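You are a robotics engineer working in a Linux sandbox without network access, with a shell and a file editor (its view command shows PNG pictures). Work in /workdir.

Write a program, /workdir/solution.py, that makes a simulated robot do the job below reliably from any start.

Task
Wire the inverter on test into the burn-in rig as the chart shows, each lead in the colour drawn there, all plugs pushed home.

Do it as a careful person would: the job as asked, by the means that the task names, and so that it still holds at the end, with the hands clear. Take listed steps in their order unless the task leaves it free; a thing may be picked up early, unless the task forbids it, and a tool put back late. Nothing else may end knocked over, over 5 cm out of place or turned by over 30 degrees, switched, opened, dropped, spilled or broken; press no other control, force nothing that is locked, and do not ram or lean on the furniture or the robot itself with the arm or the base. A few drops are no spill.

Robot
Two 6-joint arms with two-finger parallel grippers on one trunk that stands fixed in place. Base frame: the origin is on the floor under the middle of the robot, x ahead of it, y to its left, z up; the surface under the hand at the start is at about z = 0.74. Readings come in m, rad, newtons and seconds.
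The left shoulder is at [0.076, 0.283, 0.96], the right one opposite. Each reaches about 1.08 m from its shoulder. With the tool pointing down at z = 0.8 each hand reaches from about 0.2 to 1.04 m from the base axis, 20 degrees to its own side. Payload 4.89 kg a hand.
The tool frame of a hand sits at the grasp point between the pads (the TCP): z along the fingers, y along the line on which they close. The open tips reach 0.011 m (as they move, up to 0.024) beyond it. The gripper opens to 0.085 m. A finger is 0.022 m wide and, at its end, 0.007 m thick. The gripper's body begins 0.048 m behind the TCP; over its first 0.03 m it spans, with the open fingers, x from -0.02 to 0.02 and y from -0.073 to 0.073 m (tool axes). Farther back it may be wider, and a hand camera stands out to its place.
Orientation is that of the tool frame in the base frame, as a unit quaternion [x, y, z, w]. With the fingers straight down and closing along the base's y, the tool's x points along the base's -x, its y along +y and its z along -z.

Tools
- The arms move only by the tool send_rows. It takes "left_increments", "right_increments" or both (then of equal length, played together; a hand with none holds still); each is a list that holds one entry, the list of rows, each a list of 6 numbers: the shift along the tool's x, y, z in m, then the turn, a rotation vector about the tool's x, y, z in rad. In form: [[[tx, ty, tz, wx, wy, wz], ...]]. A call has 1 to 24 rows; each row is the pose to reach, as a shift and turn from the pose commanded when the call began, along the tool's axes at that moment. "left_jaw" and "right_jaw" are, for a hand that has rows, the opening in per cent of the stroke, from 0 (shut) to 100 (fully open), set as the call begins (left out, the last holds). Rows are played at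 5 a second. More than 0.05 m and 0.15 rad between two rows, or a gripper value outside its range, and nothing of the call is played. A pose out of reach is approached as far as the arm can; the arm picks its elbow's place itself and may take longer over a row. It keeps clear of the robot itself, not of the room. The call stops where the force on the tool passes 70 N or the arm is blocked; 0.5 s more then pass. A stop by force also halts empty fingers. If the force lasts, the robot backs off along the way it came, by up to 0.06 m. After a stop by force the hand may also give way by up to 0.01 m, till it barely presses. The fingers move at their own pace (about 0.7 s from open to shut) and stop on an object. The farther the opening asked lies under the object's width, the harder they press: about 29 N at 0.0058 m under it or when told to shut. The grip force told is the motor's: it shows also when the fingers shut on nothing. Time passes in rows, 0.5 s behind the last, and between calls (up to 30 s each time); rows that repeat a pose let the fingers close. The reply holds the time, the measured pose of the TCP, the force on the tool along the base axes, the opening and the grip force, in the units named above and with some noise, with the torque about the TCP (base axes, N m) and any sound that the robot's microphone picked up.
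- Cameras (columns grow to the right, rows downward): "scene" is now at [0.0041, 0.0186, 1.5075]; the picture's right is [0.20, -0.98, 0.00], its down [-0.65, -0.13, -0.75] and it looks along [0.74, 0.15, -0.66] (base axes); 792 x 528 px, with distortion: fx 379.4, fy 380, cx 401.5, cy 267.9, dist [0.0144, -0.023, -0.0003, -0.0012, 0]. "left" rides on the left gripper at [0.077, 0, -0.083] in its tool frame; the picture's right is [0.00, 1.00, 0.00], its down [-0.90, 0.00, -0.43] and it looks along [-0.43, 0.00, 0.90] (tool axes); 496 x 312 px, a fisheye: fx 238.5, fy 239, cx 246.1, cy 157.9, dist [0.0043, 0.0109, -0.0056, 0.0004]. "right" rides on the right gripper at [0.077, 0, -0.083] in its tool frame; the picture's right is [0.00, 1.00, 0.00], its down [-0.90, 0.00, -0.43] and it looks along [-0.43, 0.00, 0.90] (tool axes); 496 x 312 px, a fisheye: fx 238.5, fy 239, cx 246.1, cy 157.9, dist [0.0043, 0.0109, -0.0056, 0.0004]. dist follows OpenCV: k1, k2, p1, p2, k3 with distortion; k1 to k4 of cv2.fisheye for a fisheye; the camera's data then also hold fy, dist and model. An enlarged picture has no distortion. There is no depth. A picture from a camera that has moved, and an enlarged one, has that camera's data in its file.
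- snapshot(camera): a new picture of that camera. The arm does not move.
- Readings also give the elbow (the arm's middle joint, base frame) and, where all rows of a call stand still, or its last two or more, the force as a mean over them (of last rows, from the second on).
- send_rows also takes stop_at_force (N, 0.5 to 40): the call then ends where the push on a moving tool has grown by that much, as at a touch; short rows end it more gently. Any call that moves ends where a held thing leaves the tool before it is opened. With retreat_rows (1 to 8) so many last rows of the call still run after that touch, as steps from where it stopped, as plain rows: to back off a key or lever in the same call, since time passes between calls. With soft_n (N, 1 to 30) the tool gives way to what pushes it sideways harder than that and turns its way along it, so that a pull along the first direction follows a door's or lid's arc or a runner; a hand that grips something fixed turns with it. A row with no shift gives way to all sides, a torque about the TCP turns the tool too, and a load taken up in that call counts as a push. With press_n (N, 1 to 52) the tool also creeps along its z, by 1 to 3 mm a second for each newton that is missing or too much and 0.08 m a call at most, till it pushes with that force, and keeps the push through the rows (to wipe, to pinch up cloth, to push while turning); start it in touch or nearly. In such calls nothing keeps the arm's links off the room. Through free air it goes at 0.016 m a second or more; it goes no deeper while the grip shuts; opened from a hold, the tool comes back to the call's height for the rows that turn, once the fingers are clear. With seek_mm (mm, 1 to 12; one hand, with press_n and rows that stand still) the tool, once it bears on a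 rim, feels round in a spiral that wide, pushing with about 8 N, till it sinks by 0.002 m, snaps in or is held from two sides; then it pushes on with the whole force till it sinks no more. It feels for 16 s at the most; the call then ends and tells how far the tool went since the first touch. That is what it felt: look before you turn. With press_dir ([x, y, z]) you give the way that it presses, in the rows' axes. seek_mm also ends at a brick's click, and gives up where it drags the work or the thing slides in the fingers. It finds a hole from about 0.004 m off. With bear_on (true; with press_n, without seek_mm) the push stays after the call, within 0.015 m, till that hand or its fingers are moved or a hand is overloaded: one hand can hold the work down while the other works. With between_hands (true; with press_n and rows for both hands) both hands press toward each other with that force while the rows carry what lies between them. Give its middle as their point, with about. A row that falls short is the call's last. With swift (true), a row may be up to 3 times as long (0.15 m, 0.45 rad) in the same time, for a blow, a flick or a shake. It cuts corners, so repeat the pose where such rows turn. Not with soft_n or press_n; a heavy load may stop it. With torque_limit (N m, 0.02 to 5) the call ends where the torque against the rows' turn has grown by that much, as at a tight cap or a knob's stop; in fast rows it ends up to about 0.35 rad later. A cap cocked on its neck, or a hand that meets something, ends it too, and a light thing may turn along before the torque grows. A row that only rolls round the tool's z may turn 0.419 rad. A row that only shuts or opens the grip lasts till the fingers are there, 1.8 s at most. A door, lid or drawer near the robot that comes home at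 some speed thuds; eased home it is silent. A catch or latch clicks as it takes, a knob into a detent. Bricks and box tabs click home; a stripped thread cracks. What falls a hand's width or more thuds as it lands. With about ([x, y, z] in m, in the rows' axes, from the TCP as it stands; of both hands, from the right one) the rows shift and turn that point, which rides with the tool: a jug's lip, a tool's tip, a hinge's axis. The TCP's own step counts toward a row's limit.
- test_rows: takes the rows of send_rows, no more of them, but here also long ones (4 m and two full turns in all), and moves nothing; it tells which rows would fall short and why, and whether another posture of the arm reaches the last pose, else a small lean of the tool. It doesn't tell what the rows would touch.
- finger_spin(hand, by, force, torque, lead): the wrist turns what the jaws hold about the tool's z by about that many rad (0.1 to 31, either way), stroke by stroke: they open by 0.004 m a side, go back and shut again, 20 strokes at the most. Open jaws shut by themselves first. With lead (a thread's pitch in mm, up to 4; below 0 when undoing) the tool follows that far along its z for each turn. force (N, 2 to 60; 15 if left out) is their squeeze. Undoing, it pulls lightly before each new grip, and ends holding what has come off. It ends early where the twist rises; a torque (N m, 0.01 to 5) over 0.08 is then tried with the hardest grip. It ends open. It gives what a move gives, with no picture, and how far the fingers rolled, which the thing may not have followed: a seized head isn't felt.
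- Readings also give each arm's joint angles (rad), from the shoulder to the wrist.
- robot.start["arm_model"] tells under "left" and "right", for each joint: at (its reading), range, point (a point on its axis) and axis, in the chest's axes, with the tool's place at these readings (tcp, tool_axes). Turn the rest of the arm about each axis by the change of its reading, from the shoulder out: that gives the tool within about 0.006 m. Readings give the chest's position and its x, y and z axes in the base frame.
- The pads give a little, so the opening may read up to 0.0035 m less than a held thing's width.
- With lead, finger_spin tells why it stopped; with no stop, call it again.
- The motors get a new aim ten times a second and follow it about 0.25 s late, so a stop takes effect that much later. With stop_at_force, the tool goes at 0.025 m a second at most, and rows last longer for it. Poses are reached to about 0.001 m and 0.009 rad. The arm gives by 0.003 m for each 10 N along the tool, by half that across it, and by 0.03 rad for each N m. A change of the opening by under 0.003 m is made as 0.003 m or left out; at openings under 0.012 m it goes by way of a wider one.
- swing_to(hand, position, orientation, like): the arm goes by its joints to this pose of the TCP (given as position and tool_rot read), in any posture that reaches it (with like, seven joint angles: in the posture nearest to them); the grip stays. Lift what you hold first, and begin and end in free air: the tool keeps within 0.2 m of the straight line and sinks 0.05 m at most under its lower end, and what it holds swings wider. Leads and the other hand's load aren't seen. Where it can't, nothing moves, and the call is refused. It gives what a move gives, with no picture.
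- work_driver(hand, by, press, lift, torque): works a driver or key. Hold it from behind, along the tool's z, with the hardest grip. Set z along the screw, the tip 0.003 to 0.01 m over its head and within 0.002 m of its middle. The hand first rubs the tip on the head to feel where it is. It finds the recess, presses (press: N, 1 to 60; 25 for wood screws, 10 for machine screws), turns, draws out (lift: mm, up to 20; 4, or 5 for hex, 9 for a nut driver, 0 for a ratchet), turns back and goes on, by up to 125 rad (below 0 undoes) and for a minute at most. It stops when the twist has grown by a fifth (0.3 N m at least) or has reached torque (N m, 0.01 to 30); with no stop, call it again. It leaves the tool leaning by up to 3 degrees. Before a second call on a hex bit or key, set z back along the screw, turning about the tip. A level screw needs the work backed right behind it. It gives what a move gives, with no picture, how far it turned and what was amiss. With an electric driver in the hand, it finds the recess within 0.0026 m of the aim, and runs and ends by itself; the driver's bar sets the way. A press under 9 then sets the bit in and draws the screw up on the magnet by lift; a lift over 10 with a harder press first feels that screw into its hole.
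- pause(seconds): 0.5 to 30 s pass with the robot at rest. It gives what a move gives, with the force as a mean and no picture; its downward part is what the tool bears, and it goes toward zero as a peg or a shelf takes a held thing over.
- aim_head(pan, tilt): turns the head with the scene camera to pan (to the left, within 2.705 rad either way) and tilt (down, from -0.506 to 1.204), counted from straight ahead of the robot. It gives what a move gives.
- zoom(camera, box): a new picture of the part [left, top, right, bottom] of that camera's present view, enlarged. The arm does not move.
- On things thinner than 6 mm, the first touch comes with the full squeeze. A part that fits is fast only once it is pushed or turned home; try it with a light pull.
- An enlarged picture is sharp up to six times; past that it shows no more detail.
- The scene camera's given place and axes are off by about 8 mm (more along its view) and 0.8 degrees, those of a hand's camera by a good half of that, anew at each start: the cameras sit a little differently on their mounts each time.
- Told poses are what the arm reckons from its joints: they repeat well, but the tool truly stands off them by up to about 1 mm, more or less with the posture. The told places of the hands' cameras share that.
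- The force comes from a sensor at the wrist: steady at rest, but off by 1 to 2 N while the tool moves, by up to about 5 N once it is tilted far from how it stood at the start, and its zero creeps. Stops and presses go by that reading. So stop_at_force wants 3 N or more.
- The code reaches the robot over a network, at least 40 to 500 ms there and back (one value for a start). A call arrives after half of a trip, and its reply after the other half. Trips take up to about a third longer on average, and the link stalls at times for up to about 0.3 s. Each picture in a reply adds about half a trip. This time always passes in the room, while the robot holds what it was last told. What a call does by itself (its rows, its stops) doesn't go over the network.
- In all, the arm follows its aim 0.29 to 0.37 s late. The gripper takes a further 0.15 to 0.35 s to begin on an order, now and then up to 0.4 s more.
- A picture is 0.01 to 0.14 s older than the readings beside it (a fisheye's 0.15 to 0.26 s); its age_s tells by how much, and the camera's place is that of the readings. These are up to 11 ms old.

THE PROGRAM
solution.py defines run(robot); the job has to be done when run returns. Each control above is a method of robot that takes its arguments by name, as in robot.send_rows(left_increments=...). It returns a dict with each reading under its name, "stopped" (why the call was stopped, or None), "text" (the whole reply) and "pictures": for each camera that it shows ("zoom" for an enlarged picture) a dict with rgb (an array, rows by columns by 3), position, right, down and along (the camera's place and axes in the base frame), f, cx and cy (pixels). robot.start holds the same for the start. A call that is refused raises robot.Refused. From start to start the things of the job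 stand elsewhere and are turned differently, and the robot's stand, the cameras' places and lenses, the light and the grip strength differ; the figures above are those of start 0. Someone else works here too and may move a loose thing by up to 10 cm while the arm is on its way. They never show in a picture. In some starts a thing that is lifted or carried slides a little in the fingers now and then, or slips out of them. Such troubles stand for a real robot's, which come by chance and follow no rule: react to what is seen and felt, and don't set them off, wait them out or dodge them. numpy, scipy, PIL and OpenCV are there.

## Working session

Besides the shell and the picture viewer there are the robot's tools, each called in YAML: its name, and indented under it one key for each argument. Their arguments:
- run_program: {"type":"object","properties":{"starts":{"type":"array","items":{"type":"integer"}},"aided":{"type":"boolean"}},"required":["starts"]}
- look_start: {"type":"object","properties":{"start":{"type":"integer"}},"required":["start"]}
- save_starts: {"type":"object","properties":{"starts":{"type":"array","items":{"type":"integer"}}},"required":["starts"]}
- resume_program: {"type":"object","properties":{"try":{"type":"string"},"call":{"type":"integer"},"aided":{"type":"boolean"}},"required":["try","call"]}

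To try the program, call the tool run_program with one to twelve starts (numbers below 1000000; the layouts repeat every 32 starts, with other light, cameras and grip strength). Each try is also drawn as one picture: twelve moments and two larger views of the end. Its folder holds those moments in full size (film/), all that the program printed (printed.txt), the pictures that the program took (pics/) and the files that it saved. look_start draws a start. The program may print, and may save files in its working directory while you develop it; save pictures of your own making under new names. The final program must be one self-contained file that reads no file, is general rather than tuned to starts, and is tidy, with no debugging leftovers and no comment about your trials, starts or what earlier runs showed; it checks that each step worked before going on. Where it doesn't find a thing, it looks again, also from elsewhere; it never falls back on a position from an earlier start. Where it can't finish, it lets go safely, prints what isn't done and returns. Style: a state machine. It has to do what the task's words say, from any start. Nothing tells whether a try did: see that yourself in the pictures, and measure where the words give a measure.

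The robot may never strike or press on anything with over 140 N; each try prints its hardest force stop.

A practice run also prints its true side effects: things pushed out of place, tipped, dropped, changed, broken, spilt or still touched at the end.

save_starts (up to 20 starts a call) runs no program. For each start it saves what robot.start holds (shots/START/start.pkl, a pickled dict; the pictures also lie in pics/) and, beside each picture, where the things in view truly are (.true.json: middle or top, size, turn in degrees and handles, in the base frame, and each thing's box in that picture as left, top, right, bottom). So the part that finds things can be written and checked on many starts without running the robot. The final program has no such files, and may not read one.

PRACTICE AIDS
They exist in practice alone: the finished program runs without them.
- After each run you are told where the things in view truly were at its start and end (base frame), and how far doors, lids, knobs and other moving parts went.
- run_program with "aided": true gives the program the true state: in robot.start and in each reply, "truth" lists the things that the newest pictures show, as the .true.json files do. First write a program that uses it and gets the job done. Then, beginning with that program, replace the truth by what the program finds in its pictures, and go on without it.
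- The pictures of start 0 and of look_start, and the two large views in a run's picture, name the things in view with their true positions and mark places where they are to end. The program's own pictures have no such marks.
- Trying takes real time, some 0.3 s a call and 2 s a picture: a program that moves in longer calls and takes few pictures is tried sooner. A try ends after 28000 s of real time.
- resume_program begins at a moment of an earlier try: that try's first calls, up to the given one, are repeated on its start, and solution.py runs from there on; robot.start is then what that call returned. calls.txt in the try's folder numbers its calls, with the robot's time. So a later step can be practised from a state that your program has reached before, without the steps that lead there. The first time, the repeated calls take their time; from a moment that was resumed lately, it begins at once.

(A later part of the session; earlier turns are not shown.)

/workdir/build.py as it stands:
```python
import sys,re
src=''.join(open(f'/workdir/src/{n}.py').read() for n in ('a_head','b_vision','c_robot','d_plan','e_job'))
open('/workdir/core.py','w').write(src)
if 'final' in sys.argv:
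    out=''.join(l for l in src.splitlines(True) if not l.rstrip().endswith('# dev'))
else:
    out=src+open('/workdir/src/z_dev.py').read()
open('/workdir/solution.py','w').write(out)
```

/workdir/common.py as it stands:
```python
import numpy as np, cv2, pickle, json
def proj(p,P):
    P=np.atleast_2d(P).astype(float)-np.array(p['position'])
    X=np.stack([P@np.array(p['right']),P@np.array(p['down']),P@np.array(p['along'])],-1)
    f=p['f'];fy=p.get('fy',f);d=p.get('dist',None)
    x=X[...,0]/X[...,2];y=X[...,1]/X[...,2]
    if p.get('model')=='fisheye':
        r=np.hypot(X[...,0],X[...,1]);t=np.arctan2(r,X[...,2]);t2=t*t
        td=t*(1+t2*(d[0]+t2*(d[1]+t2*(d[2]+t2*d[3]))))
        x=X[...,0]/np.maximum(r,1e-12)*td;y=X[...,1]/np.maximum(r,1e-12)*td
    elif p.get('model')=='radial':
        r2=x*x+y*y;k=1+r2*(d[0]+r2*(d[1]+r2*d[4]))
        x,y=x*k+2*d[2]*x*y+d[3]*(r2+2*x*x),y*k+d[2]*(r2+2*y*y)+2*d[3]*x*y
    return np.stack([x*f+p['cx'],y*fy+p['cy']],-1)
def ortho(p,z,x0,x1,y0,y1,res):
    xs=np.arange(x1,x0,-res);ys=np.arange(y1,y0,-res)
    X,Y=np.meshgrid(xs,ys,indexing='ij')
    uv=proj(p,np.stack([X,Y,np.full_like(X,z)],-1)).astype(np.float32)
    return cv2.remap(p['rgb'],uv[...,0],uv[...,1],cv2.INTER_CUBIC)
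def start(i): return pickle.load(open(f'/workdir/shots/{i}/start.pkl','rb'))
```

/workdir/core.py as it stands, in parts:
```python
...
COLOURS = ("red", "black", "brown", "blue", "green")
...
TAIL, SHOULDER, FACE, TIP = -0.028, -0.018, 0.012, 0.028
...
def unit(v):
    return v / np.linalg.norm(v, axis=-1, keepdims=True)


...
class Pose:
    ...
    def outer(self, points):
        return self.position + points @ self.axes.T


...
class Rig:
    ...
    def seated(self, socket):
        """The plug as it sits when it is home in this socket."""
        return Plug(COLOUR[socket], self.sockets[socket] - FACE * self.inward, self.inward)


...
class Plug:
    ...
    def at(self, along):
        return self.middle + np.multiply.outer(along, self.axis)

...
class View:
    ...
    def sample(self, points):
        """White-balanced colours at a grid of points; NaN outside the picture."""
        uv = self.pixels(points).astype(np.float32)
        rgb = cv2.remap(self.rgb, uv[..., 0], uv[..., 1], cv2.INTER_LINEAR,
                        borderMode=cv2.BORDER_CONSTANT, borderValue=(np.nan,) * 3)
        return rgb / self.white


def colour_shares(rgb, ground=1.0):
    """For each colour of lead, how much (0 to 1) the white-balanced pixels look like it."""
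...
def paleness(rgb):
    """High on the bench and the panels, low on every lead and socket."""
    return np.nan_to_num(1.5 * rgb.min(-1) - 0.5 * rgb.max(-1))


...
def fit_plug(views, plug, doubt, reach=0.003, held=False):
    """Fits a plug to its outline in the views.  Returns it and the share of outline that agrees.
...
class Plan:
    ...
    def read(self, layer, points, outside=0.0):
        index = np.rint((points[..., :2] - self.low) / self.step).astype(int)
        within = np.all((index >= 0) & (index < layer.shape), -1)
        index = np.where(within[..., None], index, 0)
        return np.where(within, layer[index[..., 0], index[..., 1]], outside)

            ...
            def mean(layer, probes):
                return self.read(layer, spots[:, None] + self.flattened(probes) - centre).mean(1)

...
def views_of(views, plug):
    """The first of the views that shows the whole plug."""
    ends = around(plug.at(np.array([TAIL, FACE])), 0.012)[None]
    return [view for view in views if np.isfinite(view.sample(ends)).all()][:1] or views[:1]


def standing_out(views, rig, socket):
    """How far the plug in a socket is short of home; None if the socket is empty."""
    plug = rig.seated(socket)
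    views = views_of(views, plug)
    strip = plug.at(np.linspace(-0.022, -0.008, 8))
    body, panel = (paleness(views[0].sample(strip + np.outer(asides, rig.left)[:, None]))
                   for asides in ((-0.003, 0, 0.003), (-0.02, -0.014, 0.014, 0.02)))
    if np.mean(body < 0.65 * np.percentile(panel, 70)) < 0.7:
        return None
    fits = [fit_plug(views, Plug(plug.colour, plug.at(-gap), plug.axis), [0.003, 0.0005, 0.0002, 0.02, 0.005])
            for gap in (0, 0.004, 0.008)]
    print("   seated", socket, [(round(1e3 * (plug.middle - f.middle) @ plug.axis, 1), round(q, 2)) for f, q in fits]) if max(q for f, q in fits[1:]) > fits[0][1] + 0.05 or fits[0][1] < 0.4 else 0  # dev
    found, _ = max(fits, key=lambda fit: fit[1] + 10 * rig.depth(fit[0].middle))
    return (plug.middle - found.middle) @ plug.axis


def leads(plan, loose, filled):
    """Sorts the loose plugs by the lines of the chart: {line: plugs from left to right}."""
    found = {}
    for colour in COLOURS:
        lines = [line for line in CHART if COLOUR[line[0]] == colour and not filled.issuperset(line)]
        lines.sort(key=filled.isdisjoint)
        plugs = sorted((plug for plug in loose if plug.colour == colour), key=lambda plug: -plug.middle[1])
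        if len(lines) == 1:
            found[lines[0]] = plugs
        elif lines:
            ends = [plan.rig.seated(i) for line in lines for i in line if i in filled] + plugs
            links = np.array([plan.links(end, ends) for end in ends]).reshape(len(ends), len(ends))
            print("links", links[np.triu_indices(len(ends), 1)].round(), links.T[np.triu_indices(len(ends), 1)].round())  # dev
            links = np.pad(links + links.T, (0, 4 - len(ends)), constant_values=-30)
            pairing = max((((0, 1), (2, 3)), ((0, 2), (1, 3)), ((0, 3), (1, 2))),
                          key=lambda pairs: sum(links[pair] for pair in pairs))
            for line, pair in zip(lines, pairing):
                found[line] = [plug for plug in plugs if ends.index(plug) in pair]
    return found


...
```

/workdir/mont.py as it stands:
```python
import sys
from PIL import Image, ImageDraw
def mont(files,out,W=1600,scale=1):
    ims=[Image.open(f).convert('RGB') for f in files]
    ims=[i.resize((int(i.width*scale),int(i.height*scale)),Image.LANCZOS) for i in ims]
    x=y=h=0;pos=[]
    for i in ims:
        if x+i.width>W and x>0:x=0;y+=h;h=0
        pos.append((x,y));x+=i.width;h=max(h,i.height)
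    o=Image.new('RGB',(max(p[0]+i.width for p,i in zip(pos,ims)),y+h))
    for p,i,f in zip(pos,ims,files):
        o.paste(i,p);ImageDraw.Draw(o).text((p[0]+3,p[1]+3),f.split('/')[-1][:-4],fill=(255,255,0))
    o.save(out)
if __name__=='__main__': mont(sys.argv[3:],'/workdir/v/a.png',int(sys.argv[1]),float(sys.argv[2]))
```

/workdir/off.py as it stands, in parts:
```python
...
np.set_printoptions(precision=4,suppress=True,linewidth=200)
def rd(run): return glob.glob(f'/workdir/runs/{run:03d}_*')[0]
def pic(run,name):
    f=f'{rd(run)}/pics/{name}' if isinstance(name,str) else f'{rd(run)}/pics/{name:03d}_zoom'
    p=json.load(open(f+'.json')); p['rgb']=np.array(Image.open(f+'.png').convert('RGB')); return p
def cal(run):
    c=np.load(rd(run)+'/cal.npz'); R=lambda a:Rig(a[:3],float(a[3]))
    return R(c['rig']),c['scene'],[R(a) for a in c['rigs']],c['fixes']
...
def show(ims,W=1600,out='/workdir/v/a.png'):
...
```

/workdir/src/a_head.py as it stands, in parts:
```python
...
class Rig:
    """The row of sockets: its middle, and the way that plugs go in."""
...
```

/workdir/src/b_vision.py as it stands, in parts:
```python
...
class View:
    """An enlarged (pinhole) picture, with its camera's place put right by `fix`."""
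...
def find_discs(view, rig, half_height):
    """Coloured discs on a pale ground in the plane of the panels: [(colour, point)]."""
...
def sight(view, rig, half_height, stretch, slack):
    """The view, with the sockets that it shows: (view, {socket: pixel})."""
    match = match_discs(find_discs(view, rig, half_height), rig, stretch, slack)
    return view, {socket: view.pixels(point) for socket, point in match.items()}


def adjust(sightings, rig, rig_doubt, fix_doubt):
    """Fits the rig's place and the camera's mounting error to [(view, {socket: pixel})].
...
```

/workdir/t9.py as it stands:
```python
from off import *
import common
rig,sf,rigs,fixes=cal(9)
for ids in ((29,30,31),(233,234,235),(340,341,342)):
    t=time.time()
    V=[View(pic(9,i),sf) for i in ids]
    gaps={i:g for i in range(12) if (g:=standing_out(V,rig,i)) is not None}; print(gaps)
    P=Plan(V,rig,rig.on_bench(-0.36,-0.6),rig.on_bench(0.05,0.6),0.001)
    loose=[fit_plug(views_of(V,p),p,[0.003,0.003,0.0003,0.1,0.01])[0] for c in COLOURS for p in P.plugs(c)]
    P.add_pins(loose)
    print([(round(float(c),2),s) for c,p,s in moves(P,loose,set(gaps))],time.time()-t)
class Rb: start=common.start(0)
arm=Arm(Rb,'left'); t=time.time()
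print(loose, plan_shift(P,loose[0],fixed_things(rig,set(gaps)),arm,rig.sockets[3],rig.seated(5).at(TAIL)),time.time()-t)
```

```bash
cd /workdir && python - <<'E'
p='src/d_plan.py'; s=open(p).read()
a=s.index("def standing_out("); b=s.index("def leads(")
s=s[:a]+'''def standing_out(views, rig, socket):
    """How far the plug in a socket is short of home; None if the socket is empty."""
    plug = rig.seated(socket)
    view = views_of(views, plug)[0]
    across = unit(np.cross(plug.axis, plug.middle - view.eye))
    along = np.arange(-0.007, -0.04, -0.0005)
    panel, rgb = (view.sample(plug.at(along) + np.outer(asides, across)[:, None])
                  for asides in ((-0.02, -0.014, 0.014, 0.02), (-0.0047, -0.003, 0, 0.003, 0.0047)))
    dark = paleness(rgb) < 0.75 * np.percentile(paleness(panel), 60, axis=0)
    if dark[1:4, along > SHOULDER].mean() < 0.7:
        return None
    shares = colour_shares(rgb)
    wide = dark & (sum(shares[other] for other in COLOURS[:1] + COLOURS[2:] if other != plug.colour) < 0.7)
    end = along[np.cumsum(wide[[0, 4]].mean(0) - 0.5).argmax()]
    start = Plug(plug.colour, plug.at(min(end + 0.0205, 0)), plug.axis)
    found, _ = fit_plug([view], start, [0.002, 0.0005, 0.0002, 0.02, 0.005], 0.002)
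    print("   seated", socket, round(end, 4), round((plug.middle - found.middle) @ plug.axis, 4)) if not -0.022 < end < -0.018 else 0  # dev
    return (plug.middle - found.middle) @ plug.axis


'''+s[b:]
open(p,'w').write(s)
E
python build.py; sed -i 's/-0.022 < end < -0.018/0/' core.py; python t9.py | grep -E "seated" | tr '\n' ' '; python build.py
```

```text
   seated 0 -0.0205 0.0004    seated 2 -0.0205 -0.0001    seated 6 -0.0215 0.0013    seated 7 -0.0215 0.0005    seated 8 -0.0205 -0.0001    seated 9 -0.0115 0.0003    seated 10 -0.036 0.0115    seated 11 -0.0205 0.0003    seated 0 -0.022 0.001    seated 1 -0.0205 0.0003    seated 2 -0.021 0.0002    seated 4 -0.021 0.0004    seated 5 -0.0215 0.0004    seated 6 -0.021 0.0013    seated 7 -0.021 0.0004    seated 8 -0.0205 -0.0    seated 9 -0.0115 0.0002    seated 10 -0.021 0.0004    seated 11 -0.0205 0.0003 
```

```bash
cd /workdir && sed -i 's/np.cumsum(wide\[\[0, 4\]\].mean(0) - 0.5)/np.cumsum((wide[0] \& wide[4]) - 0.5)/' src/d_plan.py && python build.py && python t9.py | grep -E "seated" | tr '\n' ' '
```

```text
   seated 9 -0.0115 0.0003    seated 9 -0.0115 0.0002 
```

run_program:
  starts: [1,2,3,4]

```text
start 1: the program ran to its end; ended at 990 s after 447 calls; force stops 0; side effects: none; picture: runs/010_start1/film.png
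truly, at the start (base frame, m): red test lead middle [0.688, 0.351, 0.743]; red banana plug middle [0.798, 0.384, 0.746], turned -89.0 degrees; red banana plug middle [0.799, 0.32, 0.746], turned -89.0 degrees; black test lead middle [0.648, 0.227, 0.743]; black banana plug middle [0.762, 0.237, 0.746], turned -101.0 degrees; black banana plug middle [0.75, 0.175, 0.746], turned -101.0 degrees; red test lead middle [0.654, 0.021, 0.743]; red banana plug middle [0.745, 0.09, 0.746], turned -69.0 degrees; red banana plug middle [0.768, 0.031, 0.746], turned -69.0 degrees; brown test lead middle [0.687, -0.139, 0.743]; brown banana plug middle [0.8, -0.124, 0.746], turned -99.0 degrees; brown banana plug middle [0.791, -0.187, 0.746], turned -99.0 degrees; blue test lead middle [0.745, -0.027, 0.744]; blue banana plug middle [0.846, 0.032, 0.746], turned -81.0 degrees; blue banana plug middle [0.855, -0.031, 0.746], turned -81.0 degrees; green test lead middle [0.684, -0.291, 0.743]
truly, at the end (base frame, m): red test lead middle [0.766, 0.253, 0.761]; red banana plug middle [0.871, 0.324, 0.782], turned -90.0 degrees; red banana plug middle [0.871, 0.183, 0.782], turned -90.0 degrees; black test lead middle [0.774, 0.168, 0.764]; black banana plug middle [0.871, 0.274, 0.782], turned -90.0 degrees; black banana plug middle [0.871, 0.061, 0.782], turned -90.0 degrees; red test lead middle [0.764, 0.073, 0.761]; red banana plug middle [0.871, 0.135, 0.782], turned -90.0 degrees; red banana plug middle [0.871, 0.015, 0.782], turned -90.0 degrees; brown test lead middle [0.77, -0.129, 0.761]; brown banana plug middle [0.871, -0.051, 0.782], turned -90.0 degrees; brown banana plug middle [0.871, -0.221, 0.782], turned -90.0 degrees; blue test lead middle [0.773, -0.174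, 0.775]; blue banana plug middle [0.871, -0.271, 0.782], turned -90.0 degrees; blue banana plug middle [0.867, -0.097, 0.781], turned 77.0 degrees; green test lead middle [0.768, -0.232, 0.766]
66 132.2 load L: the plug is not quite home
99 205.2 load EARTH: the plug is not quite home
149 336.4 inverter N: the pin did not find its hole
198 444.1 ammeter OUT: the plug is not quite home
234 521.5 supply -: the plug is not quite home
329 728.7 inverter N: no room to grip the plug, drawing it clear
363 801.4 inverter N: the plug is not quite home
377 832.5 inverter N: the plug is not quite home
391 864.3 inverter N: the plug is not quite home
405 895.1 inverter N: the plug is not quite home
419 926.2 inverter N: the plug is not quite home
433 957.2 inverter N: the plug is not quite home
447 988.1 All six leads are in.
gaps [0.8, 0.7, 0.8, 1.3, 0.4, 1.0, 1.2, 7.4, 0.7, 0.7, 0.3, 0.6] real 1326

start 2: the program ran to its end; ended at 520 s after 296 calls; force stops 0; side effects: none; picture: runs/010_start2/film.png
truly, at the start (base frame, m): red test lead middle [0.565, 0.265, 0.743]; red banana plug middle [0.667, 0.317, 0.746], turned -79.0 degrees; red banana plug middle [0.679, 0.254, 0.746], turned -79.0 degrees; black test lead middle [0.619, 0.126, 0.743]; black banana plug middle [0.721, 0.177, 0.746], turned -80.0 degrees; black banana plug middle [0.733, 0.114, 0.746], turned -80.0 degrees; red test lead middle [0.611, -0.011, 0.743]; red banana plug middle [0.718, 0.031, 0.746], turned -85.0 degrees; red banana plug middle [0.724, -0.033, 0.746], turned -85.0 degrees; brown test lead middle [0.616, -0.192, 0.743]; brown banana plug middle [0.733, -0.201, 0.746], turned -118.0 degrees; brown banana plug middle [0.703, -0.257, 0.746], turned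 -118.0 degrees; blue test lead middle [0.569, -0.105, 0.743]; blue banana plug middle [0.682, -0.085, 0.746], turned -96.0 degrees; blue banana plug middle [0.676, -0.149, 0.746], turned -96.0 degrees; green test lead middle [0.613, -0.371, 0.743]
truly, at the end (base frame, m): red test lead middle [0.666, 0.204, 0.761]; red banana plug middle [0.771, 0.274, 0.782], turned -90.0 degrees; red banana plug middle [0.771, 0.133, 0.782], turned -90.0 degrees; black test lead middle [0.674, 0.118, 0.763]; black banana plug middle [0.771, 0.224, 0.782], turned -90.0 degrees; black banana plug middle [0.771, 0.011, 0.782], turned -90.0 degrees; red test lead middle [0.664, 0.024, 0.761]; red banana plug middle [0.771, 0.085, 0.782], turned -90.0 degrees; red banana plug middle [0.771, -0.035, 0.782], turned -90.0 degrees; brown test lead middle [0.671, -0.201, 0.761]; brown banana plug middle [0.771, -0.101, 0.782], turned -90.0 degrees; brown banana plug middle [0.771, -0.271, 0.782], turned -90.0 degrees; blue test lead middle [0.67, -0.224, 0.763]; blue banana plug middle [0.771, -0.147, 0.782], turned -90.0 degrees; blue banana plug middle [0.771, -0.321, 0.782], turned -90.0 degrees; green test lead middle [0.67, -0.29, 0.762]
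48 77.0 inverter DC+: the plug is not quite home
296 519.6 All six leads are in.
gaps [0.3, 0.5, 0.7, 0.7, 0.2, 0.8, 0.6, 0.7, 0.7, 0.8, 0.7, 0.7] real 741

start 3: the program ran to its end; ended at 758 s after 433 calls; force stops 0; side effects: none; picture: runs/010_start3/film.png
truly, at the start (base frame, m): red test lead middle [0.601, 0.242, 0.743]; red banana plug middle [0.693, 0.31, 0.746], turned -71.0 degrees; red banana plug middle [0.715, 0.25, 0.746], turned -72.0 degrees; black test lead middle [0.546, 0.149, 0.743]; black banana plug middle [0.661, 0.141, 0.746], turned -104.0 degrees; black banana plug middle [0.641, 0.1, 0.746], turned -103.0 degrees; red test lead middle [0.616, -0.004, 0.743]; red banana plug middle [0.714, 0.056, 0.746], turned -75.0 degrees; red banana plug middle [0.731, -0.006, 0.746], turned -75.0 degrees; brown test lead middle [0.558, -0.184, 0.744]; brown banana plug middle [0.669, -0.207, 0.746], turned -117.0 degrees; brown banana plug middle [0.642, -0.263, 0.746], turned -120.0 degrees; blue test lead middle [0.576, -0.107, 0.744]; blue banana plug middle [0.681, -0.059, 0.746], turned -80.0 degrees; blue banana plug middle [0.689, -0.123, 0.746], turned -84.0 degrees; green test lead middle [0.544, -0.398, 0.743]
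truly, at the end (base frame, m): red test lead middle [0.666, 0.204, 0.761]; red banana plug middle [0.771, 0.274, 0.782], turned -90.0 degrees; red banana plug middle [0.771, 0.133, 0.782], turned -90.0 degrees; black test lead middle [0.675, 0.117, 0.76]; black banana plug middle [0.771, 0.224, 0.782], turned -90.0 degrees; black banana plug middle [0.771, 0.011, 0.782], turned -90.0 degrees; red test lead middle [0.686, 0.015, 0.824]; red banana plug middle [0.771, 0.085, 0.782], turned -90.0 degrees; red banana plug middle [0.771, -0.035, 0.782], turned -90.0 degrees; brown test lead middle [0.67, -0.255, 0.757]; brown banana plug middle [0.658, -0.098, 0.747], turned 5.0 degrees; brown banana plug middle [0.771, -0.271, 0.782], turned -90.0 degrees; blue test lead middle [0.701, -0.254, 0.771]; blue banana plug middle [0.771, -0.148, 0.782], turned -89.0 degrees; blue banana plug middle [0.77, -0.321, 0.782], turned -91.0 degrees; green test lead middle [0.672, -0.289, 0.762]
34 54.2 load L: the plug has turned in the fingers
50 87.5 inverter L: the plug has turned in the fingers
230 406.4 load L: the plug has turned in the fingers
246 434.1 load L: the plug has turned in the fingers
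259 456.9 inverter N: the fingers came down on something
267 469.8 load N: no room to grip the plug, drawing it clear
271 477.4 load N: the fingers came down on something
279 489.6 inverter L: no room to grip the plug, drawing it clear
313 547.2 inverter L: no room to grip the plug, drawing it clear
327 574.0 inverter L: no room to grip the plug, drawing it clear
341 601.5 inverter L: no room to grip the plug, drawing it clear
345 608.6 inverter L: the fingers came down on something
353 620.1 inverter L: no room to grip the plug, drawing it clear
367 647.2 inverter L: no room to grip the plug, drawing it clear
371 654.1 inverter L: the fingers came down on something
399 699.1 load N: no room to grip the plug, drawing it clear
433 757.7 Not plugged in: inverter L
gaps [0.0, 0.4, 0.5, 0.4, 0.4, 0.5, 0.3, 0.2, 0.3, 0.1, 0.3] real 1250

start 4: the program ran to its end; ended at 27 s after 14 calls; force stops 0; side effects: none; picture: runs/010_start4/film.png
truly, at the start (base frame, m): red test lead middle [0.619, 0.316, 0.743]; red banana plug middle [0.733, 0.327, 0.746], turned -101.0 degrees; red banana plug middle [0.721, 0.264, 0.746], turned -101.0 degrees; black test lead middle [0.547, 0.102, 0.744]; black banana plug middle [0.651, 0.148, 0.746], turned -86.0 degrees; black banana plug middle [0.661, 0.086, 0.746], turned -82.0 degrees; red test lead middle [0.587, 0.023, 0.744]; red banana plug middle [0.706, 0.04, 0.746], turned -94.0 degrees; red banana plug middle [0.686, -0.02, 0.746], turned -94.0 degrees; brown test lead middle [0.511, -0.162, 0.745]; brown banana plug middle [0.624, -0.122, 0.746], turned -86.0 degrees; brown banana plug middle [0.617, -0.187, 0.746], turned -84.0 degrees; blue test lead middle [0.643, -0.102, 0.743]; blue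 banana plug middle [0.756, -0.122, 0.746], turned -116.0 degrees; blue banana plug middle [0.728, -0.179, 0.746], turned -116.0 degrees; green test lead middle [0.557, -0.249, 0.744]
truly, at the end (base frame, m): red test lead middle [0.619, 0.316, 0.743]; red banana plug middle [0.733, 0.327, 0.746], turned -101.0 degrees; red banana plug middle [0.721, 0.264, 0.746], turned -101.0 degrees; black test lead middle [0.547, 0.102, 0.744]; black banana plug middle [0.651, 0.148, 0.746], turned -86.0 degrees; black banana plug middle [0.661, 0.086, 0.746], turned -82.0 degrees; red test lead middle [0.587, 0.023, 0.744]; red banana plug middle [0.706, 0.04, 0.746], turned -94.0 degrees; red banana plug middle [0.686, -0.02, 0.746], turned -94.0 degrees; brown test lead middle [0.511, -0.162, 0.745]; brown banana plug middle [0.624, -0.122, 0.746], turned -86.0 degrees; brown banana plug middle [0.617, -0.187, 0.746], turned -84.0 degrees; blue test lead middle [0.643, -0.102, 0.743]; blue banana plug middle [0.756, -0.122, 0.746], turned -116.0 degrees; blue banana plug middle [0.728, -0.179, 0.746], turned -116.0 degrees; green test lead middle [0.557, -0.249, 0.744]
13 21.0 The left hand's camera did not find the sockets.
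14 26.3 Not plugged in: supply +, supply -, ammeter IN, ammeter OUT, inverter DC-, inverter DC+, inverter L, inverter N, inverter EARTH, load L, load N, load EARTH
gaps [] real 23
```

```bash
cd /workdir; cat runs/010_start4/log.txt; python mont.py 1600 0.8 $(ls runs/010_start4/pics/*zoom.png)
```

```text
[locate_rig call 0 zoom 0 t 0 real 0]
[calibrate call 5 zoom 1 t 7.7 real 8]
[0, 0, 0, 0] 12
The left hand's camera did not find the sockets.
[give_up call 13 zoom 5 t 21.0 real 20]
Not plugged in: supply +, supply -, ammeter IN, ammeter OUT, inverter DC-, inverter DC+, inverter L, inverter N, inverter EARTH, load L, load N, load EARTH
```

View /workdir/v/a.png

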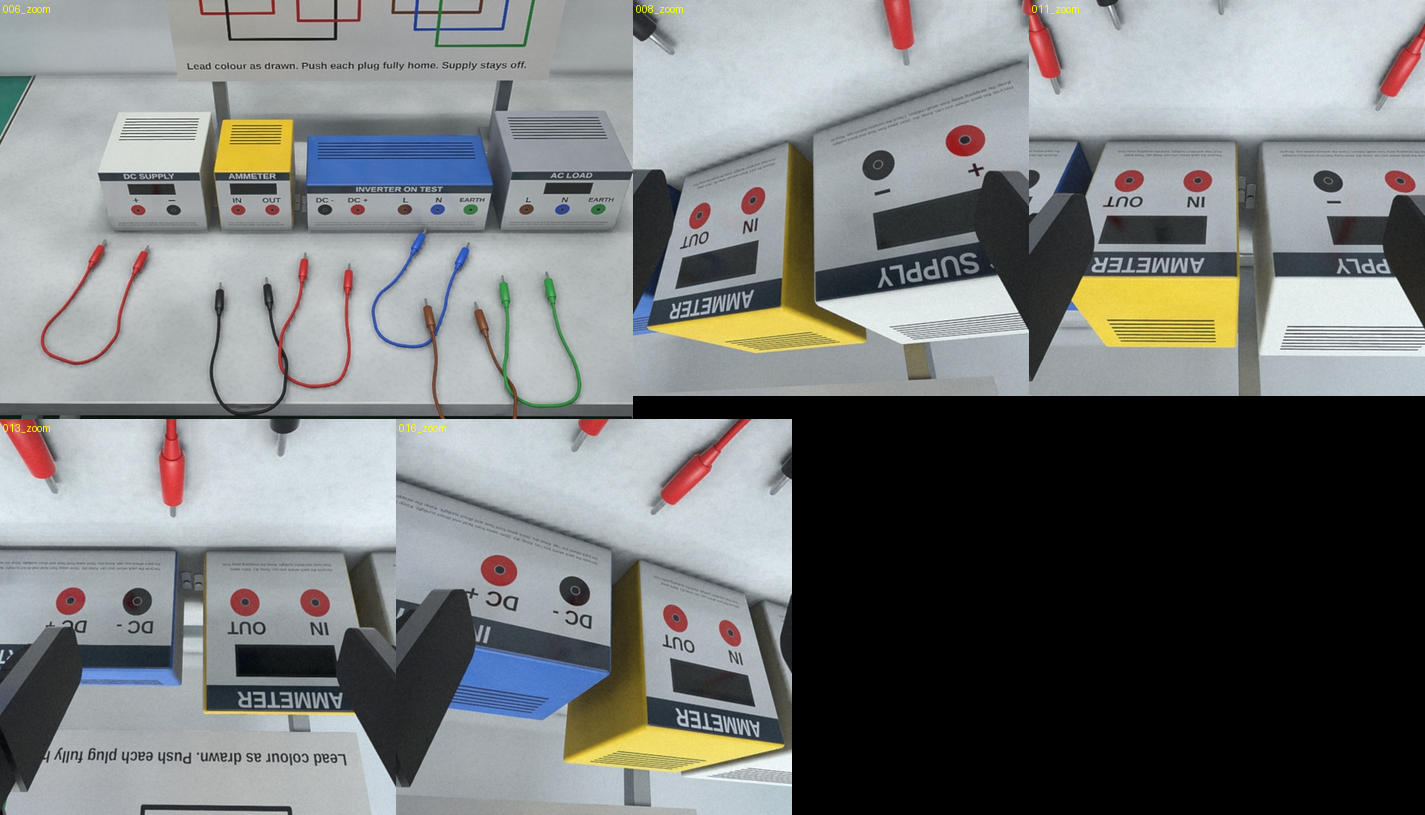

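```bash
cd /workdir && python - <<'E'
import re
s=open('off.py').read()
s=s.replace("def rd(run): return glob.glob(f'/workdir/runs/{run:03d}_*')[0]","def rd(run): return glob.glob(f'/workdir/runs/{run:03d}_*' if isinstance(run,int) else '/workdir/runs/%03d_start%d'%run)[0]\ndef zf(run,k): return sorted(glob.glob(rd(run)+'/pics/*_zoom.png'))[k]\ndef zp(run,k): return pic(run,zf(run,k).split('/')[-1][:-4])")
open('off.py','w').write(s)
E
cat > t10.py <<'E'
from off import *
run=(10,4)
g=Rig(np.array([0.83,0,0.782])); s=sight(View(zp(run,0),np.zeros(6)),g,0.12,0.25,0.4)
rig,fix,e=adjust([s],g,[0.3,0.3,0.005,0.1],[0.006,0.01]); print(rig,fix,e)
for k in range(1,5):
    v=View(zp(run,k),np.zeros(6))
    for dx in (0,-0.02):
        r=Rig(rig.middle+[dx,0,0],rig.yaw); print(k,dx,[(c,p.round(3)) for c,p in find_discs(v,r,0.04)])
for run in ((10,1),(10,2),(10,3),9):
    s=sight(View(zp(run,0),np.zeros(6)),g,0.12,0.25,0.4); print(adjust([s],g,[0.3,0.3,0.005,0.1],[0.006,0.01])[0],cal(run))
E
python t10.py
```

```text
Rig(middle=array([ 0.7878, -0.0636,  0.7824]), yaw=np.float64(-0.00914495814572801)) [-0.      0.0004  0.0004 -0.0011 -0.0062  0.0069] 0.028082579707605727
1 0 [('red', array([0.789, 0.071, 0.774])), ('red', array([0.789, 0.125, 0.774])), ('black', array([0.79 , 0.228, 0.774])), ('red', array([0.791, 0.285, 0.774]))]
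1 -0.02 [('red', array([0.769, 0.093, 0.787])), ('red', array([0.77 , 0.142, 0.787])), ('black', array([0.77 , 0.234, 0.787])), ('red', array([0.771, 0.285, 0.787]))]
2 0 [('red', array([0.789, 0.077, 0.769])), ('red', array([0.79 , 0.132, 0.769])), ('black', array([0.79 , 0.236, 0.769])), ('red', array([0.791, 0.294, 0.769]))]
2 -0.02 [('red', array([0.771, 0.281, 0.786])), ('red', array([0.77 , 0.135, 0.786])), ('red', array([0.769, 0.085, 0.786])), ('black', array([0.77 , 0.229, 0.786]))]
3 0 [('red', array([ 0.788, -0.045,  0.773])), ('black', array([0.788, 0.008, 0.773])), ('red', array([0.789, 0.092, 0.773])), ('red', array([0.79 , 0.148, 0.774]))]
3 -0.02 [('red', array([ 0.768, -0.036,  0.781])), ('red', array([0.77 , 0.139, 0.781])), ('black', array([0.768, 0.012, 0.781])), ('red', array([0.769, 0.089, 0.781]))]
4 0 [('black', array([0.788, 0.013, 0.773])), ('red', array([0.789, 0.098, 0.773])), ('red', array([0.79 , 0.153, 0.773])), ('red', array([ 0.788, -0.039,  0.773]))]
4 -0.02 [('red', array([0.77 , 0.132, 0.786])), ('red', array([0.769, 0.082, 0.786])), ('red', array([ 0.768, -0.041,  0.786])), ('black', array([0.768, 0.006, 0.786]))]
Rig(middle=array([0.8888, 0.0063, 0.7839]), yaw=np.float64(0.011568983880710391)) (Rig(middle=array([0.8828, 0.0011, 0.7817]), yaw=0.0010382144742101173), array([-0.0017,  0.0033, -0.0014, -0.0104,  0.0064,  0.0063]), [Rig(middle=array([0.8828, 0.0001, 0.7814]), yaw=0.001530680208991976), Rig(middle=array([0.8829, 0.0021, 0.7819]), yaw=0.0005457487394282586)], array([[-0.0004,  0.0003, -0.0027, -0.0002,  0.006 , -0.0018],
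       [-0.0048,  0.0022, -0.0013,  0.0059, -0.0025, -0.0011]]))
Rig(middle=array([ 0.7679, -0.0529,  0.7812]), yaw=np.float64(0.0002173688865468067)) (Rig(middle=array([ 0.7832, -0.0483,  0.7809]), yaw=0.0016452771550238556), array([-0.0024, -0.003 ,  0.0104,  0.0097, -0.0071,  0.0047]), [Rig(middle=array([ 0.7835, -0.0494,  0.7815]), yaw=0.0060113572897526535), Rig(middle=array([ 0.7829, -0.0472,  0.7802]), yaw=-0.002720802979704942)], array([[-0.006 , -0.0016, -0.008 ,  0.0072,  0.0019, -0.0054],
       [ 0.0007, -0.0025, -0.0104,  0.0091, -0.0002,  0.0012]]))
Rig(middle=array([ 0.7845, -0.0489,  0.7846]), yaw=np.float64(-0.003968646050909209)) (Rig(middle=array([ 0.7835, -0.0478,  0.7804]), yaw=-0.004758892587370012), array([-0.0011,  0.0037,  0.0045, -0.0107,  0.0037, -0.0038]), [Rig(middle=array([ 0.7831, -0.0493,  0.7828]), yaw=-0.0027282011271064412), Rig(middle=array([ 0.7839, -0.0463,  0.7779]), yaw=-0.006789584047633582)], array([[ 0.0037, -0.0024, -0.0073, -0.0007, -0.0018, -0.0009],
       [ 0.0057,  0.0048,  0.0063,  0.0018, -0.008 , -0.0048]]))
Rig(middle=array([0.7845, 0.0092, 0.7856]), yaw=np.float64(0.003776222419410762)) (Rig(middle=array([0.783 , 0.0018, 0.7818]), yaw=-0.00171965392683797), array([ 0.0026,  0.0049,  0.0049, -0.0141,  0.0103, -0.0028]), [Rig(middle=array([0.7826, 0.0018, 0.7821]), yaw=-0.003671434147519943), Rig(middle=array([0.7835, 0.0018, 0.7815]), yaw=0.00023212629384400342)], array([[ 0.0038,  0.0005, -0.0046,  0.0052, -0.0064,  0.0185],
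       [ 0.0017,  0.0019, -0.0078, -0.0036,  0.004 ,  0.0002]]))
```

```bash
cd /workdir && grep -vE "^\[(choose|release|let_go|push|enter|aim|carry|grasp|inspect)|^touch|^filled|^links" runs/010_start1/log.txt | cut -c1-190 | head -150
```

```text
[locate_rig call 0 zoom 0 t 0 real 0]
[calibrate call 5 zoom 1 t 7.7 real 8]
[3, 4, 4, 4] 12
Rig(middle=([0.8828, 0.0001, 0.7814]), yaw=0.0015) [-0.0004  0.0003 -0.0027 -0.0002  0.006  -0.0018] 0.2203
[4, 5, 5, 4] 12
Rig(middle=([0.8829, 0.0021, 0.7819]), yaw=0.0005) [-0.0048  0.0022 -0.0013  0.0059 -0.0025 -0.0011] 0.0593
[-0.0017  0.0033 -0.0014 -0.0104  0.0064  0.0063] 0.0524
[survey call 23 zoom 9 t 44.1 real 38]
== 9 right [ 0.7904 -0.1874  0.7457] -8 [(2.4, 0), (2.0, 2), (2.3, 3), (2.6, 5), (2.2, 1), (2.2, 4), (1.0, 6), (1.0, 9), (2.9, 7), (2.6, 10), (2.2, 8), (2.1, 11)]
inspect [ 0.7909 -0.1861  0.7459] Grip(point=([ 0.782 , -0.1847,  0.7459]), yaw=-0.1487, tilt=0.25, opening=0.022) 0.0
hover [ 0.      0.0001 -0.0002] 0.005 0.96 raised [ 0.0001  0.0001 -0.0003] 0.019 0.95
aim [ 0.   0.9 -0. ] [ 1.    -0.01  -0.003] 0.85
enter 0.0078 [-3.4 -0.3 -0.2] False
push 0.0157 [-10.2  -1.1   0.7] True
[survey call 42 zoom 15 t 83.7 real 92]
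== 6 right [ 0.8021 -0.124   0.7457] 8 [(2.4, 0), (2.0, 2), (2.3, 3), (2.6, 5), (2.2, 1), (2.2, 4), (-9.0, 6), (2.4, 7), (2.1, 10), (1.7, 8), (1.6, 11)]
inspect [ 0.8026 -0.1224  0.7459] Grip(point=([ 0.7937, -0.1237,  0.7459]), yaw=0.1402, tilt=0.25, opening=0.022) 0.0
hover [-0.0001 -0.      0.0002] 0.005 0.97 raised [-0.     -0.      0.0002] 0.016 0.95
aim [-0.   0.9 -0.1] [ 1.     0.008 -0.008] 0.88
enter 0.0088 [-3.   0.   0.6] False
push 0.0164 [-8.5 -1.4  0.5] True
[survey call 62 zoom 21 t 127.5 real 150]
   seated 9 -0.0225 0.0015
load L: the plug is not quite home
[press_home call 66 zoom 24 t 132.2 real 159]
relief 0.0077
press [0.0011 0.0003 0.0004] [-10.3  -1.4   0.9] 0.0077 False
press [0.0013 0.0002 0.0003] [-22.3  -2.8   3.3] 0.0077 False
press [ 0.0018 -0.     -0.0001] [-31.6  -3.7   3.9] 0.0077 False
press [ 0.0023 -0.0001 -0.0001] [-40.7  -4.2   4.1] 0.0081 False
[survey call 77 zoom 24 t 161.7 real 187]
== 11 right [ 0.7906 -0.3336  0.7457] -5 [(1.5, 0), (1.2, 2), (1.4, 3), (1.7, 5), (1.3, 1), (1.3, 4), (2.0, 7), (2.2, 10), (0.2, 8), (0.1, 11)]
inspect [ 0.7908 -0.3322  0.7459] Grip(point=([ 0.7819, -0.3314,  0.7459]), yaw=-0.0928, tilt=0.25, opening=0.022) 0.0
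hover [-0.0001 -0.0001  0.0001] 0.004 0.95 raised [-0.0001 -0.0001  0.    ] 0.016 0.94
aim [0.2 0.8 0. ] [ 1.     0.002 -0.007] 0.97
enter 0.0078 [-4.4 -0.9 -0.4] False
push 0.0152 [-12.7  -1.1   1.1] True
[survey call 95 zoom 30 t 201.3 real 236]
load EARTH: the plug is not quite home
[press_home call 99 zoom 33 t 205.2 real 245]
relief 0.0077
press [ 0.0005 -0.0002  0.0002] [-12.7  -1.2   2.2] 0.0077 False
press [ 0.0016 -0.0002  0.0002] [-23.   -1.5   4.3] 0.0077 False
press [ 0.0026 -0.0002 -0.0002] [-32.1  -2.1   6.2] 0.0077 False
press [ 0.0031 -0.0002 -0.0001] [-43.9  -2.6   6.3] 0.0081 False
[survey call 110 zoom 33 t 234.5 real 274]
== 8 right [ 0.7965 -0.2686  0.7457] -6 [(1.5, 0), (1.2, 2), (1.4, 3), (1.7, 5), (1.3, 1), (1.3, 4), (2.0, 7), (2.2, 10), (-9.8, 8)]
inspect [ 0.7968 -0.2671  0.7459] Grip(point=([ 0.7879, -0.2661,  0.7459]), yaw=-0.1100, tilt=0.25, opening=0.022) 0.0
hover [-0.0001  0.     -0.0002] 0.005 0.94 raised [ 0.0001 -0.     -0.0003] 0.021 0.97
aim [0.8 1.1 0.5] [ 1.     0.001 -0.003] 0.91
enter 0.0064 [-8.4 -0.9  1.6] False
push 0.0126 [-21.4  -1.9   3.5] False
push 0.0166 [-22.7  -2.3   3.9] True
[survey call 132 zoom 39 t 281.7 real 340]
== 7 right [0.8457 0.0313 0.7457] 9 [(1.5, 0), (1.2, 2), (1.4, 3), (1.7, 5), (1.3, 1), (1.3, 4), (1.0, 7), (1.2, 10)]
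inspect [0.8465 0.0327 0.7459] Grip(point=([0.8376, 0.0313, 0.7459]), yaw=0.1569, tilt=0.25, opening=0.022) 0.0
hover [-0.0002  0.0001  0.0003] 0.003 0.88 raised [-0.      0.0001  0.0001] 0.021 0.95
aim [-1.1  1.4  0.2] [1.    0.007 0.026] 0.62
enter 0.0002 [-0.4 -0.6 -0.3] True
SEEK [ 0.0033 -0.0022  0.0042] [-9.2  3.2  0.5] False
inverter N: the pin did not find its hole
[put_down call 149 zoom 45 t 336.4 real 431]
[survey call 153 zoom 45 t 346.2 real 453]
== 5 left [0.7674 0.0301 0.7457] 21 [(1.5, 0), (1.2, 2), (0.1, 3), (0.1, 5), (0.8, 1), (0.9, 4), (1.5, 7), (0.7, 10)]
inspect [0.7675 0.0295 0.7454] Grip(point=([0.7591, 0.0263, 0.7454]), yaw=0.3705, tilt=0.25, opening=0.022) 0.0
hover [-0.0002  0.0002 -0.0002] -0.0 0.77 raised [-0.0001  0.0003 -0.0004] 0.005 0.77
aim [ 0.2 -1.1  0. ] [ 1.     0.011 -0.009] 0.94
enter 0.0075 [-5.   0.   0.8] False
push 0.0135 [-16.4   1.7   2. ] False
push 0.0166 [-21.1   2.6   2.9] True
[survey call 173 zoom 51 t 391.3 real 516]
== 3 left [0.7465 0.0961 0.7457] 31 [(-9.9, 3), (1.5, 0), (1.2, 2), (1.0, 1), (1.1, 4), (1.5, 7), (0.7, 10)]
inspect [0.7465 0.0959 0.7454] Grip(point=([0.7388, 0.0913, 0.7454]), yaw=0.5467, tilt=0.25, opening=0.022) 0.0
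hover [-0.0001 -0.0001  0.0001] 0.005 0.94 raised [-0. -0. -0.] 0.015 0.93
aim [-0.1 -1.   1. ] [1.    0.012 0.029] 1.0
enter 0.0069 [-4.5 -0.1 -0.3] False
push 0.0115 [-23.5   2.8   4.5] False
push 0.0173 [-24.    3.1   3. ] True
[survey call 194 zoom 57 t 439.6 real 581]
   seated 3 -0.0235 0.0017
ammeter OUT: the plug is not quite home
[press_home call 198 zoom 60 t 444.1 real 590]
relief 0.0071
press [0.0012 0.0002 0.0003] [-9.   1.3  1.3] 0.0071 False
press [0.0014 0.0002 0.0004] [-23.3   3.1   4. ] 0.0071 False
press [ 0.0028  0.0004 -0.0001] [-30.2   3.8   4.2] 0.0077 False
press [ 0.0031  0.0004 -0.0001] [-40.3   5.1   4.9] 0.0077 False
[survey call 209 zoom 60 t 473.3 real 618]
== 1 left [0.7611 0.2367 0.7457] -11 [(1.5, 0), (1.2, 2), (0.2, 1), (0.2, 4), (1.5, 7), (0.7, 10)]
inspect [0.7612 0.2363 0.7454] Grip(point=([0.7524, 0.238 , 0.7454]), yaw=-0.1922, tilt=0.25, opening=0.022) 0.0
hover [-0.      0.     -0.0001] 0.004 0.93 raised [ 0.      0.     -0.0002] 0.016 0.96
aim [-0.3 -1.3 -0.2] [ 1.    -0.002 -0.008] 0.94
enter 0.0075 [-5.2 -0.6  0.8] False
push 0.012 [-20.7   1.1   1.6] False
push 0.0189 [-17.7   0.6   1.1] True
[survey call 230 zoom 66 t 517.5 real 685]
supply -: the plug is not quite home
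[press_home call 234 zoom 69 t 521.5 real 694]
relief 0.0071
press [0.0003 0.0002 0.0005] [-12.1   2.    2.4] 0.0071 False
press [0.0006 0.0001 0.0003] [-21.3   2.7   3.2] 0.0071 False
press [ 0.0025  0.0002 -0.0008] [-27.8   4.8   2. ] 0.0077 False
press [ 0.003   0.0002 -0.0008] [-36.8   5.4   4.2] 0.0077 False
[survey call 245 zoom 69 t 550.3 real 723]
== 4 left [0.7528 0.1697 0.7457] -36 [(1.7, 0), (1.8, 2), (-9.7, 4), (1.5, 7), (0.7, 10)]
inspect [0.753  0.169  0.7454] Grip(point=([0.7458, 0.1743, 0.7454]), yaw=-0.6282, tilt=0.25, opening=0.022) 0.0
hover [ 0.      0.     -0.0005] 0.002 0.94 raised [ 0.0001 -0.     -0.0009] 0.03 0.94
aim [-0.3 -1.1 -0. ] [ 1.    -0.     0.002] 0.94
enter 0.0082 [-2.5  0.8 -0.1] False
push 0.0162 [-9.4  1.7  1.3] True
[survey call 263 zoom 75 t 590.0 real 781]
== 2 left [0.798  0.32   0.7457] 1 [(0.5, 0), (0.2, 2), (1.5, 7), (0.7, 10)]
inspect [0.7986 0.3192 0.7455] Grip(point=([0.7896, 0.3191, 0.7455]), yaw=0.0157, tilt=0.25, opening=0.022) 0.0
hover [ 0.0001  0.     -0.0007] 0.003 0.96 raised [ 0.0002  0.     -0.001 ] 0.019 0.96
aim [-0.2 -1.  -0.1] [ 1.     0.006 -0.004] 0.94
enter 0.0072 [-4.7  0.6 -0.4] False
push 0.0144 [-14.3   1.4   0.7] False
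push 0.0163 [-19.    2.3   1.1] True
[survey call 282 zoom 81 t 630.8 real 834]
== 0 left [0.7992 0.3788 0.7457] 44 [(-9.9, 0), (1.5, 7), (0.7, 10)]
inspect [0.7997 0.3785 0.7454] Grip(point=([0.7933, 0.3722, 0.7454]), yaw=0.7703, tilt=0.25, opening=0.022) 0.0
hover [ 0.0001 -0.0001 -0.0001] 0.007 0.93 raised [ 0.0002 -0.0001 -0.0002] 0.028 0.94
aim [-0.  -1.2 -0.1] [ 1.     0.004 -0.009] 0.94
enter 0.0075 [-5.1  0.1 -1.1] False
push 0.0147 [-15.2   0.2   0.4] False
push 0.0162 [-18.4   0.1   1.6] True
[survey call 303 zoom 87 t 674.8 real 894]
== 10 right [ 0.8035 -0.1051  0.7457] -17 [(1.5, 7), (0.7, 10)]
inspect [ 0.8037 -0.1035  0.7459] Grip(point=([ 0.7951, -0.1009,  0.7459]), yaw=-0.2995, tilt=0.25, opening=0.022) 0.0
hover [-0.      0.      0.0002] -0.003 0.96 raised [-0.0002  0.0001  0.0004] -0.022 0.96
aim [ 0.4  0.8 -0.4] [ 1.    -0.002 -0.019] 0.94
enter 0.008 [-4.3  1.3  1. ] False
push 0.0164 [-11.9  -1.    1.9] True
[survey call 323 zoom 93 t 717.2 real 956]
== 7 right [ 0.8501 -0.0541  0.7457] 30 [(-8.9, 7)]
inspect [ 0.8457 -0.0555  0.7459] None inf
[draw_clear call 329 zoom 97 t 728.7 real 969]
inverter N: no room to grip the plug, drawing it clear
shift plan 5.45 Grip(point=([ 0.7989, -0.0795,  0.7459]), yaw=0.3204, tilt=0.0, opening=0.018) Grip(point=([ 0.7389, -0.1395,  0.7459]), yaw=0.3204, tilt=0.0, opening=0.018)
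cable 0.0028
drawn [ 0.0005 -0.0002  0.0027] [-0.4 -0.8  0.4] 0.0028 False
[survey call 337 zoom 98 t 750.5 real 1018]
== 7 right [ 0.7892 -0.1141  0.7457] 40 [(-9.9, 7)]
inspect [ 0.7893 -0.1125  0.7459] Grip(point=([ 0.7825, -0.1183,  0.7459]), yaw=0.7083, tilt=0.25, opening=0.022) 0.0
hover [-0.0002 -0.      0.0006] 0.002 0.99 raised [-0.0002 -0.0001  0.0007] 0.004 0.99
aim [-2.   0.9 -1.1] [ 1.     0.009 -0.   ] 1.0
enter 0.0071 [-6.4 -1.1  0.4] False
push 0.0112 [-23.6  -3.6   4.9] False
push 0.0189 [-22.1  -3.6   8.2] False
push 0.0208 [-23.2  -3.6   8.8] False
```

```bash
cd /workdir && grep -A24 "^aim \[-2.   0.9" runs/010_start1/log.txt | cut -c1-170; cat > zs.py <<'E'
import sys
from off import *
run=tuple(map(int,sys.argv[1].split(':'))); sc=float(sys.argv[2]); ims=[]
for k in sys.argv[3:]:
    im=np.array(Image.open(zf(run,int(k))).convert('RGB')); im=cv2.resize(im,None,fx=sc,fy=sc,interpolation=cv2.INTER_AREA)
    cv2.putText(im,k,(3,14),0,0.5,(255,255,0),1); ims.append(im)
show(ims)
E
python zs.py 10:1 0.8 42 43 44 96 97 102 103 45 104
```

```text
aim [-2.   0.9 -1.1] [ 1.     0.009 -0.   ] 1.0
[enter call 349 zoom 104 t 776.2 real 1056]
enter 0.0071 [-6.4 -1.1  0.4] False
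[push call 351 zoom 104 t 781.8 real 1070]
push 0.0112 [-23.6  -3.6   4.9] False
push 0.0189 [-22.1  -3.6   8.2] False
push 0.0208 [-23.2  -3.6   8.8] False
push 0.0222 [-25.1  -3.6   8.9] False
[let_go call 357 zoom 104 t 792.3 real 1084]
[survey call 359 zoom 104 t 796.7 real 1089]
   seated 7 -0.028 0.009
filled {0: 0.9, 1: 0.7, 2: 0.8, 3: 1.4, 4: 0.4, 5: 1.1, 6: 1.2, 7: 9.0, 8: 0.9, 9: 0.7, 10: 0.3, 11: 0.7}
[choose call 363 zoom 107 t 801.4 real 1095]
inverter N: the plug is not quite home
[press_home call 363 zoom 107 t 801.4 real 1095]
relief 0.0068
press [0.0008 0.0004 0.0008] [-22.8  -4.5   3.1] 0.0068 False
press [0.0039 0.0005 0.0035] [-39.8  -7.1  10.3] 0.0047 False
press [0.0043 0.0005 0.0038] [-60.8 -10.3  14.6] 0.0047 False
[let_go call 371 zoom 107 t 823.9 real 1132]
[survey call 373 zoom 107 t 828.0 real 1138]
   seated 7 -0.0275 0.008
filled {0: 0.8, 1: 0.7, 2: 0.7, 3: 1.2, 4: 0.3, 5: 0.9, 6: 1.1, 7: 8.0, 8: 0.7, 9: 0.6, 10: 0.3, 11: 0.7}
[choose call 377 zoom 110 t 832.5 real 1144]
inverter N: the plug is not quite home
```

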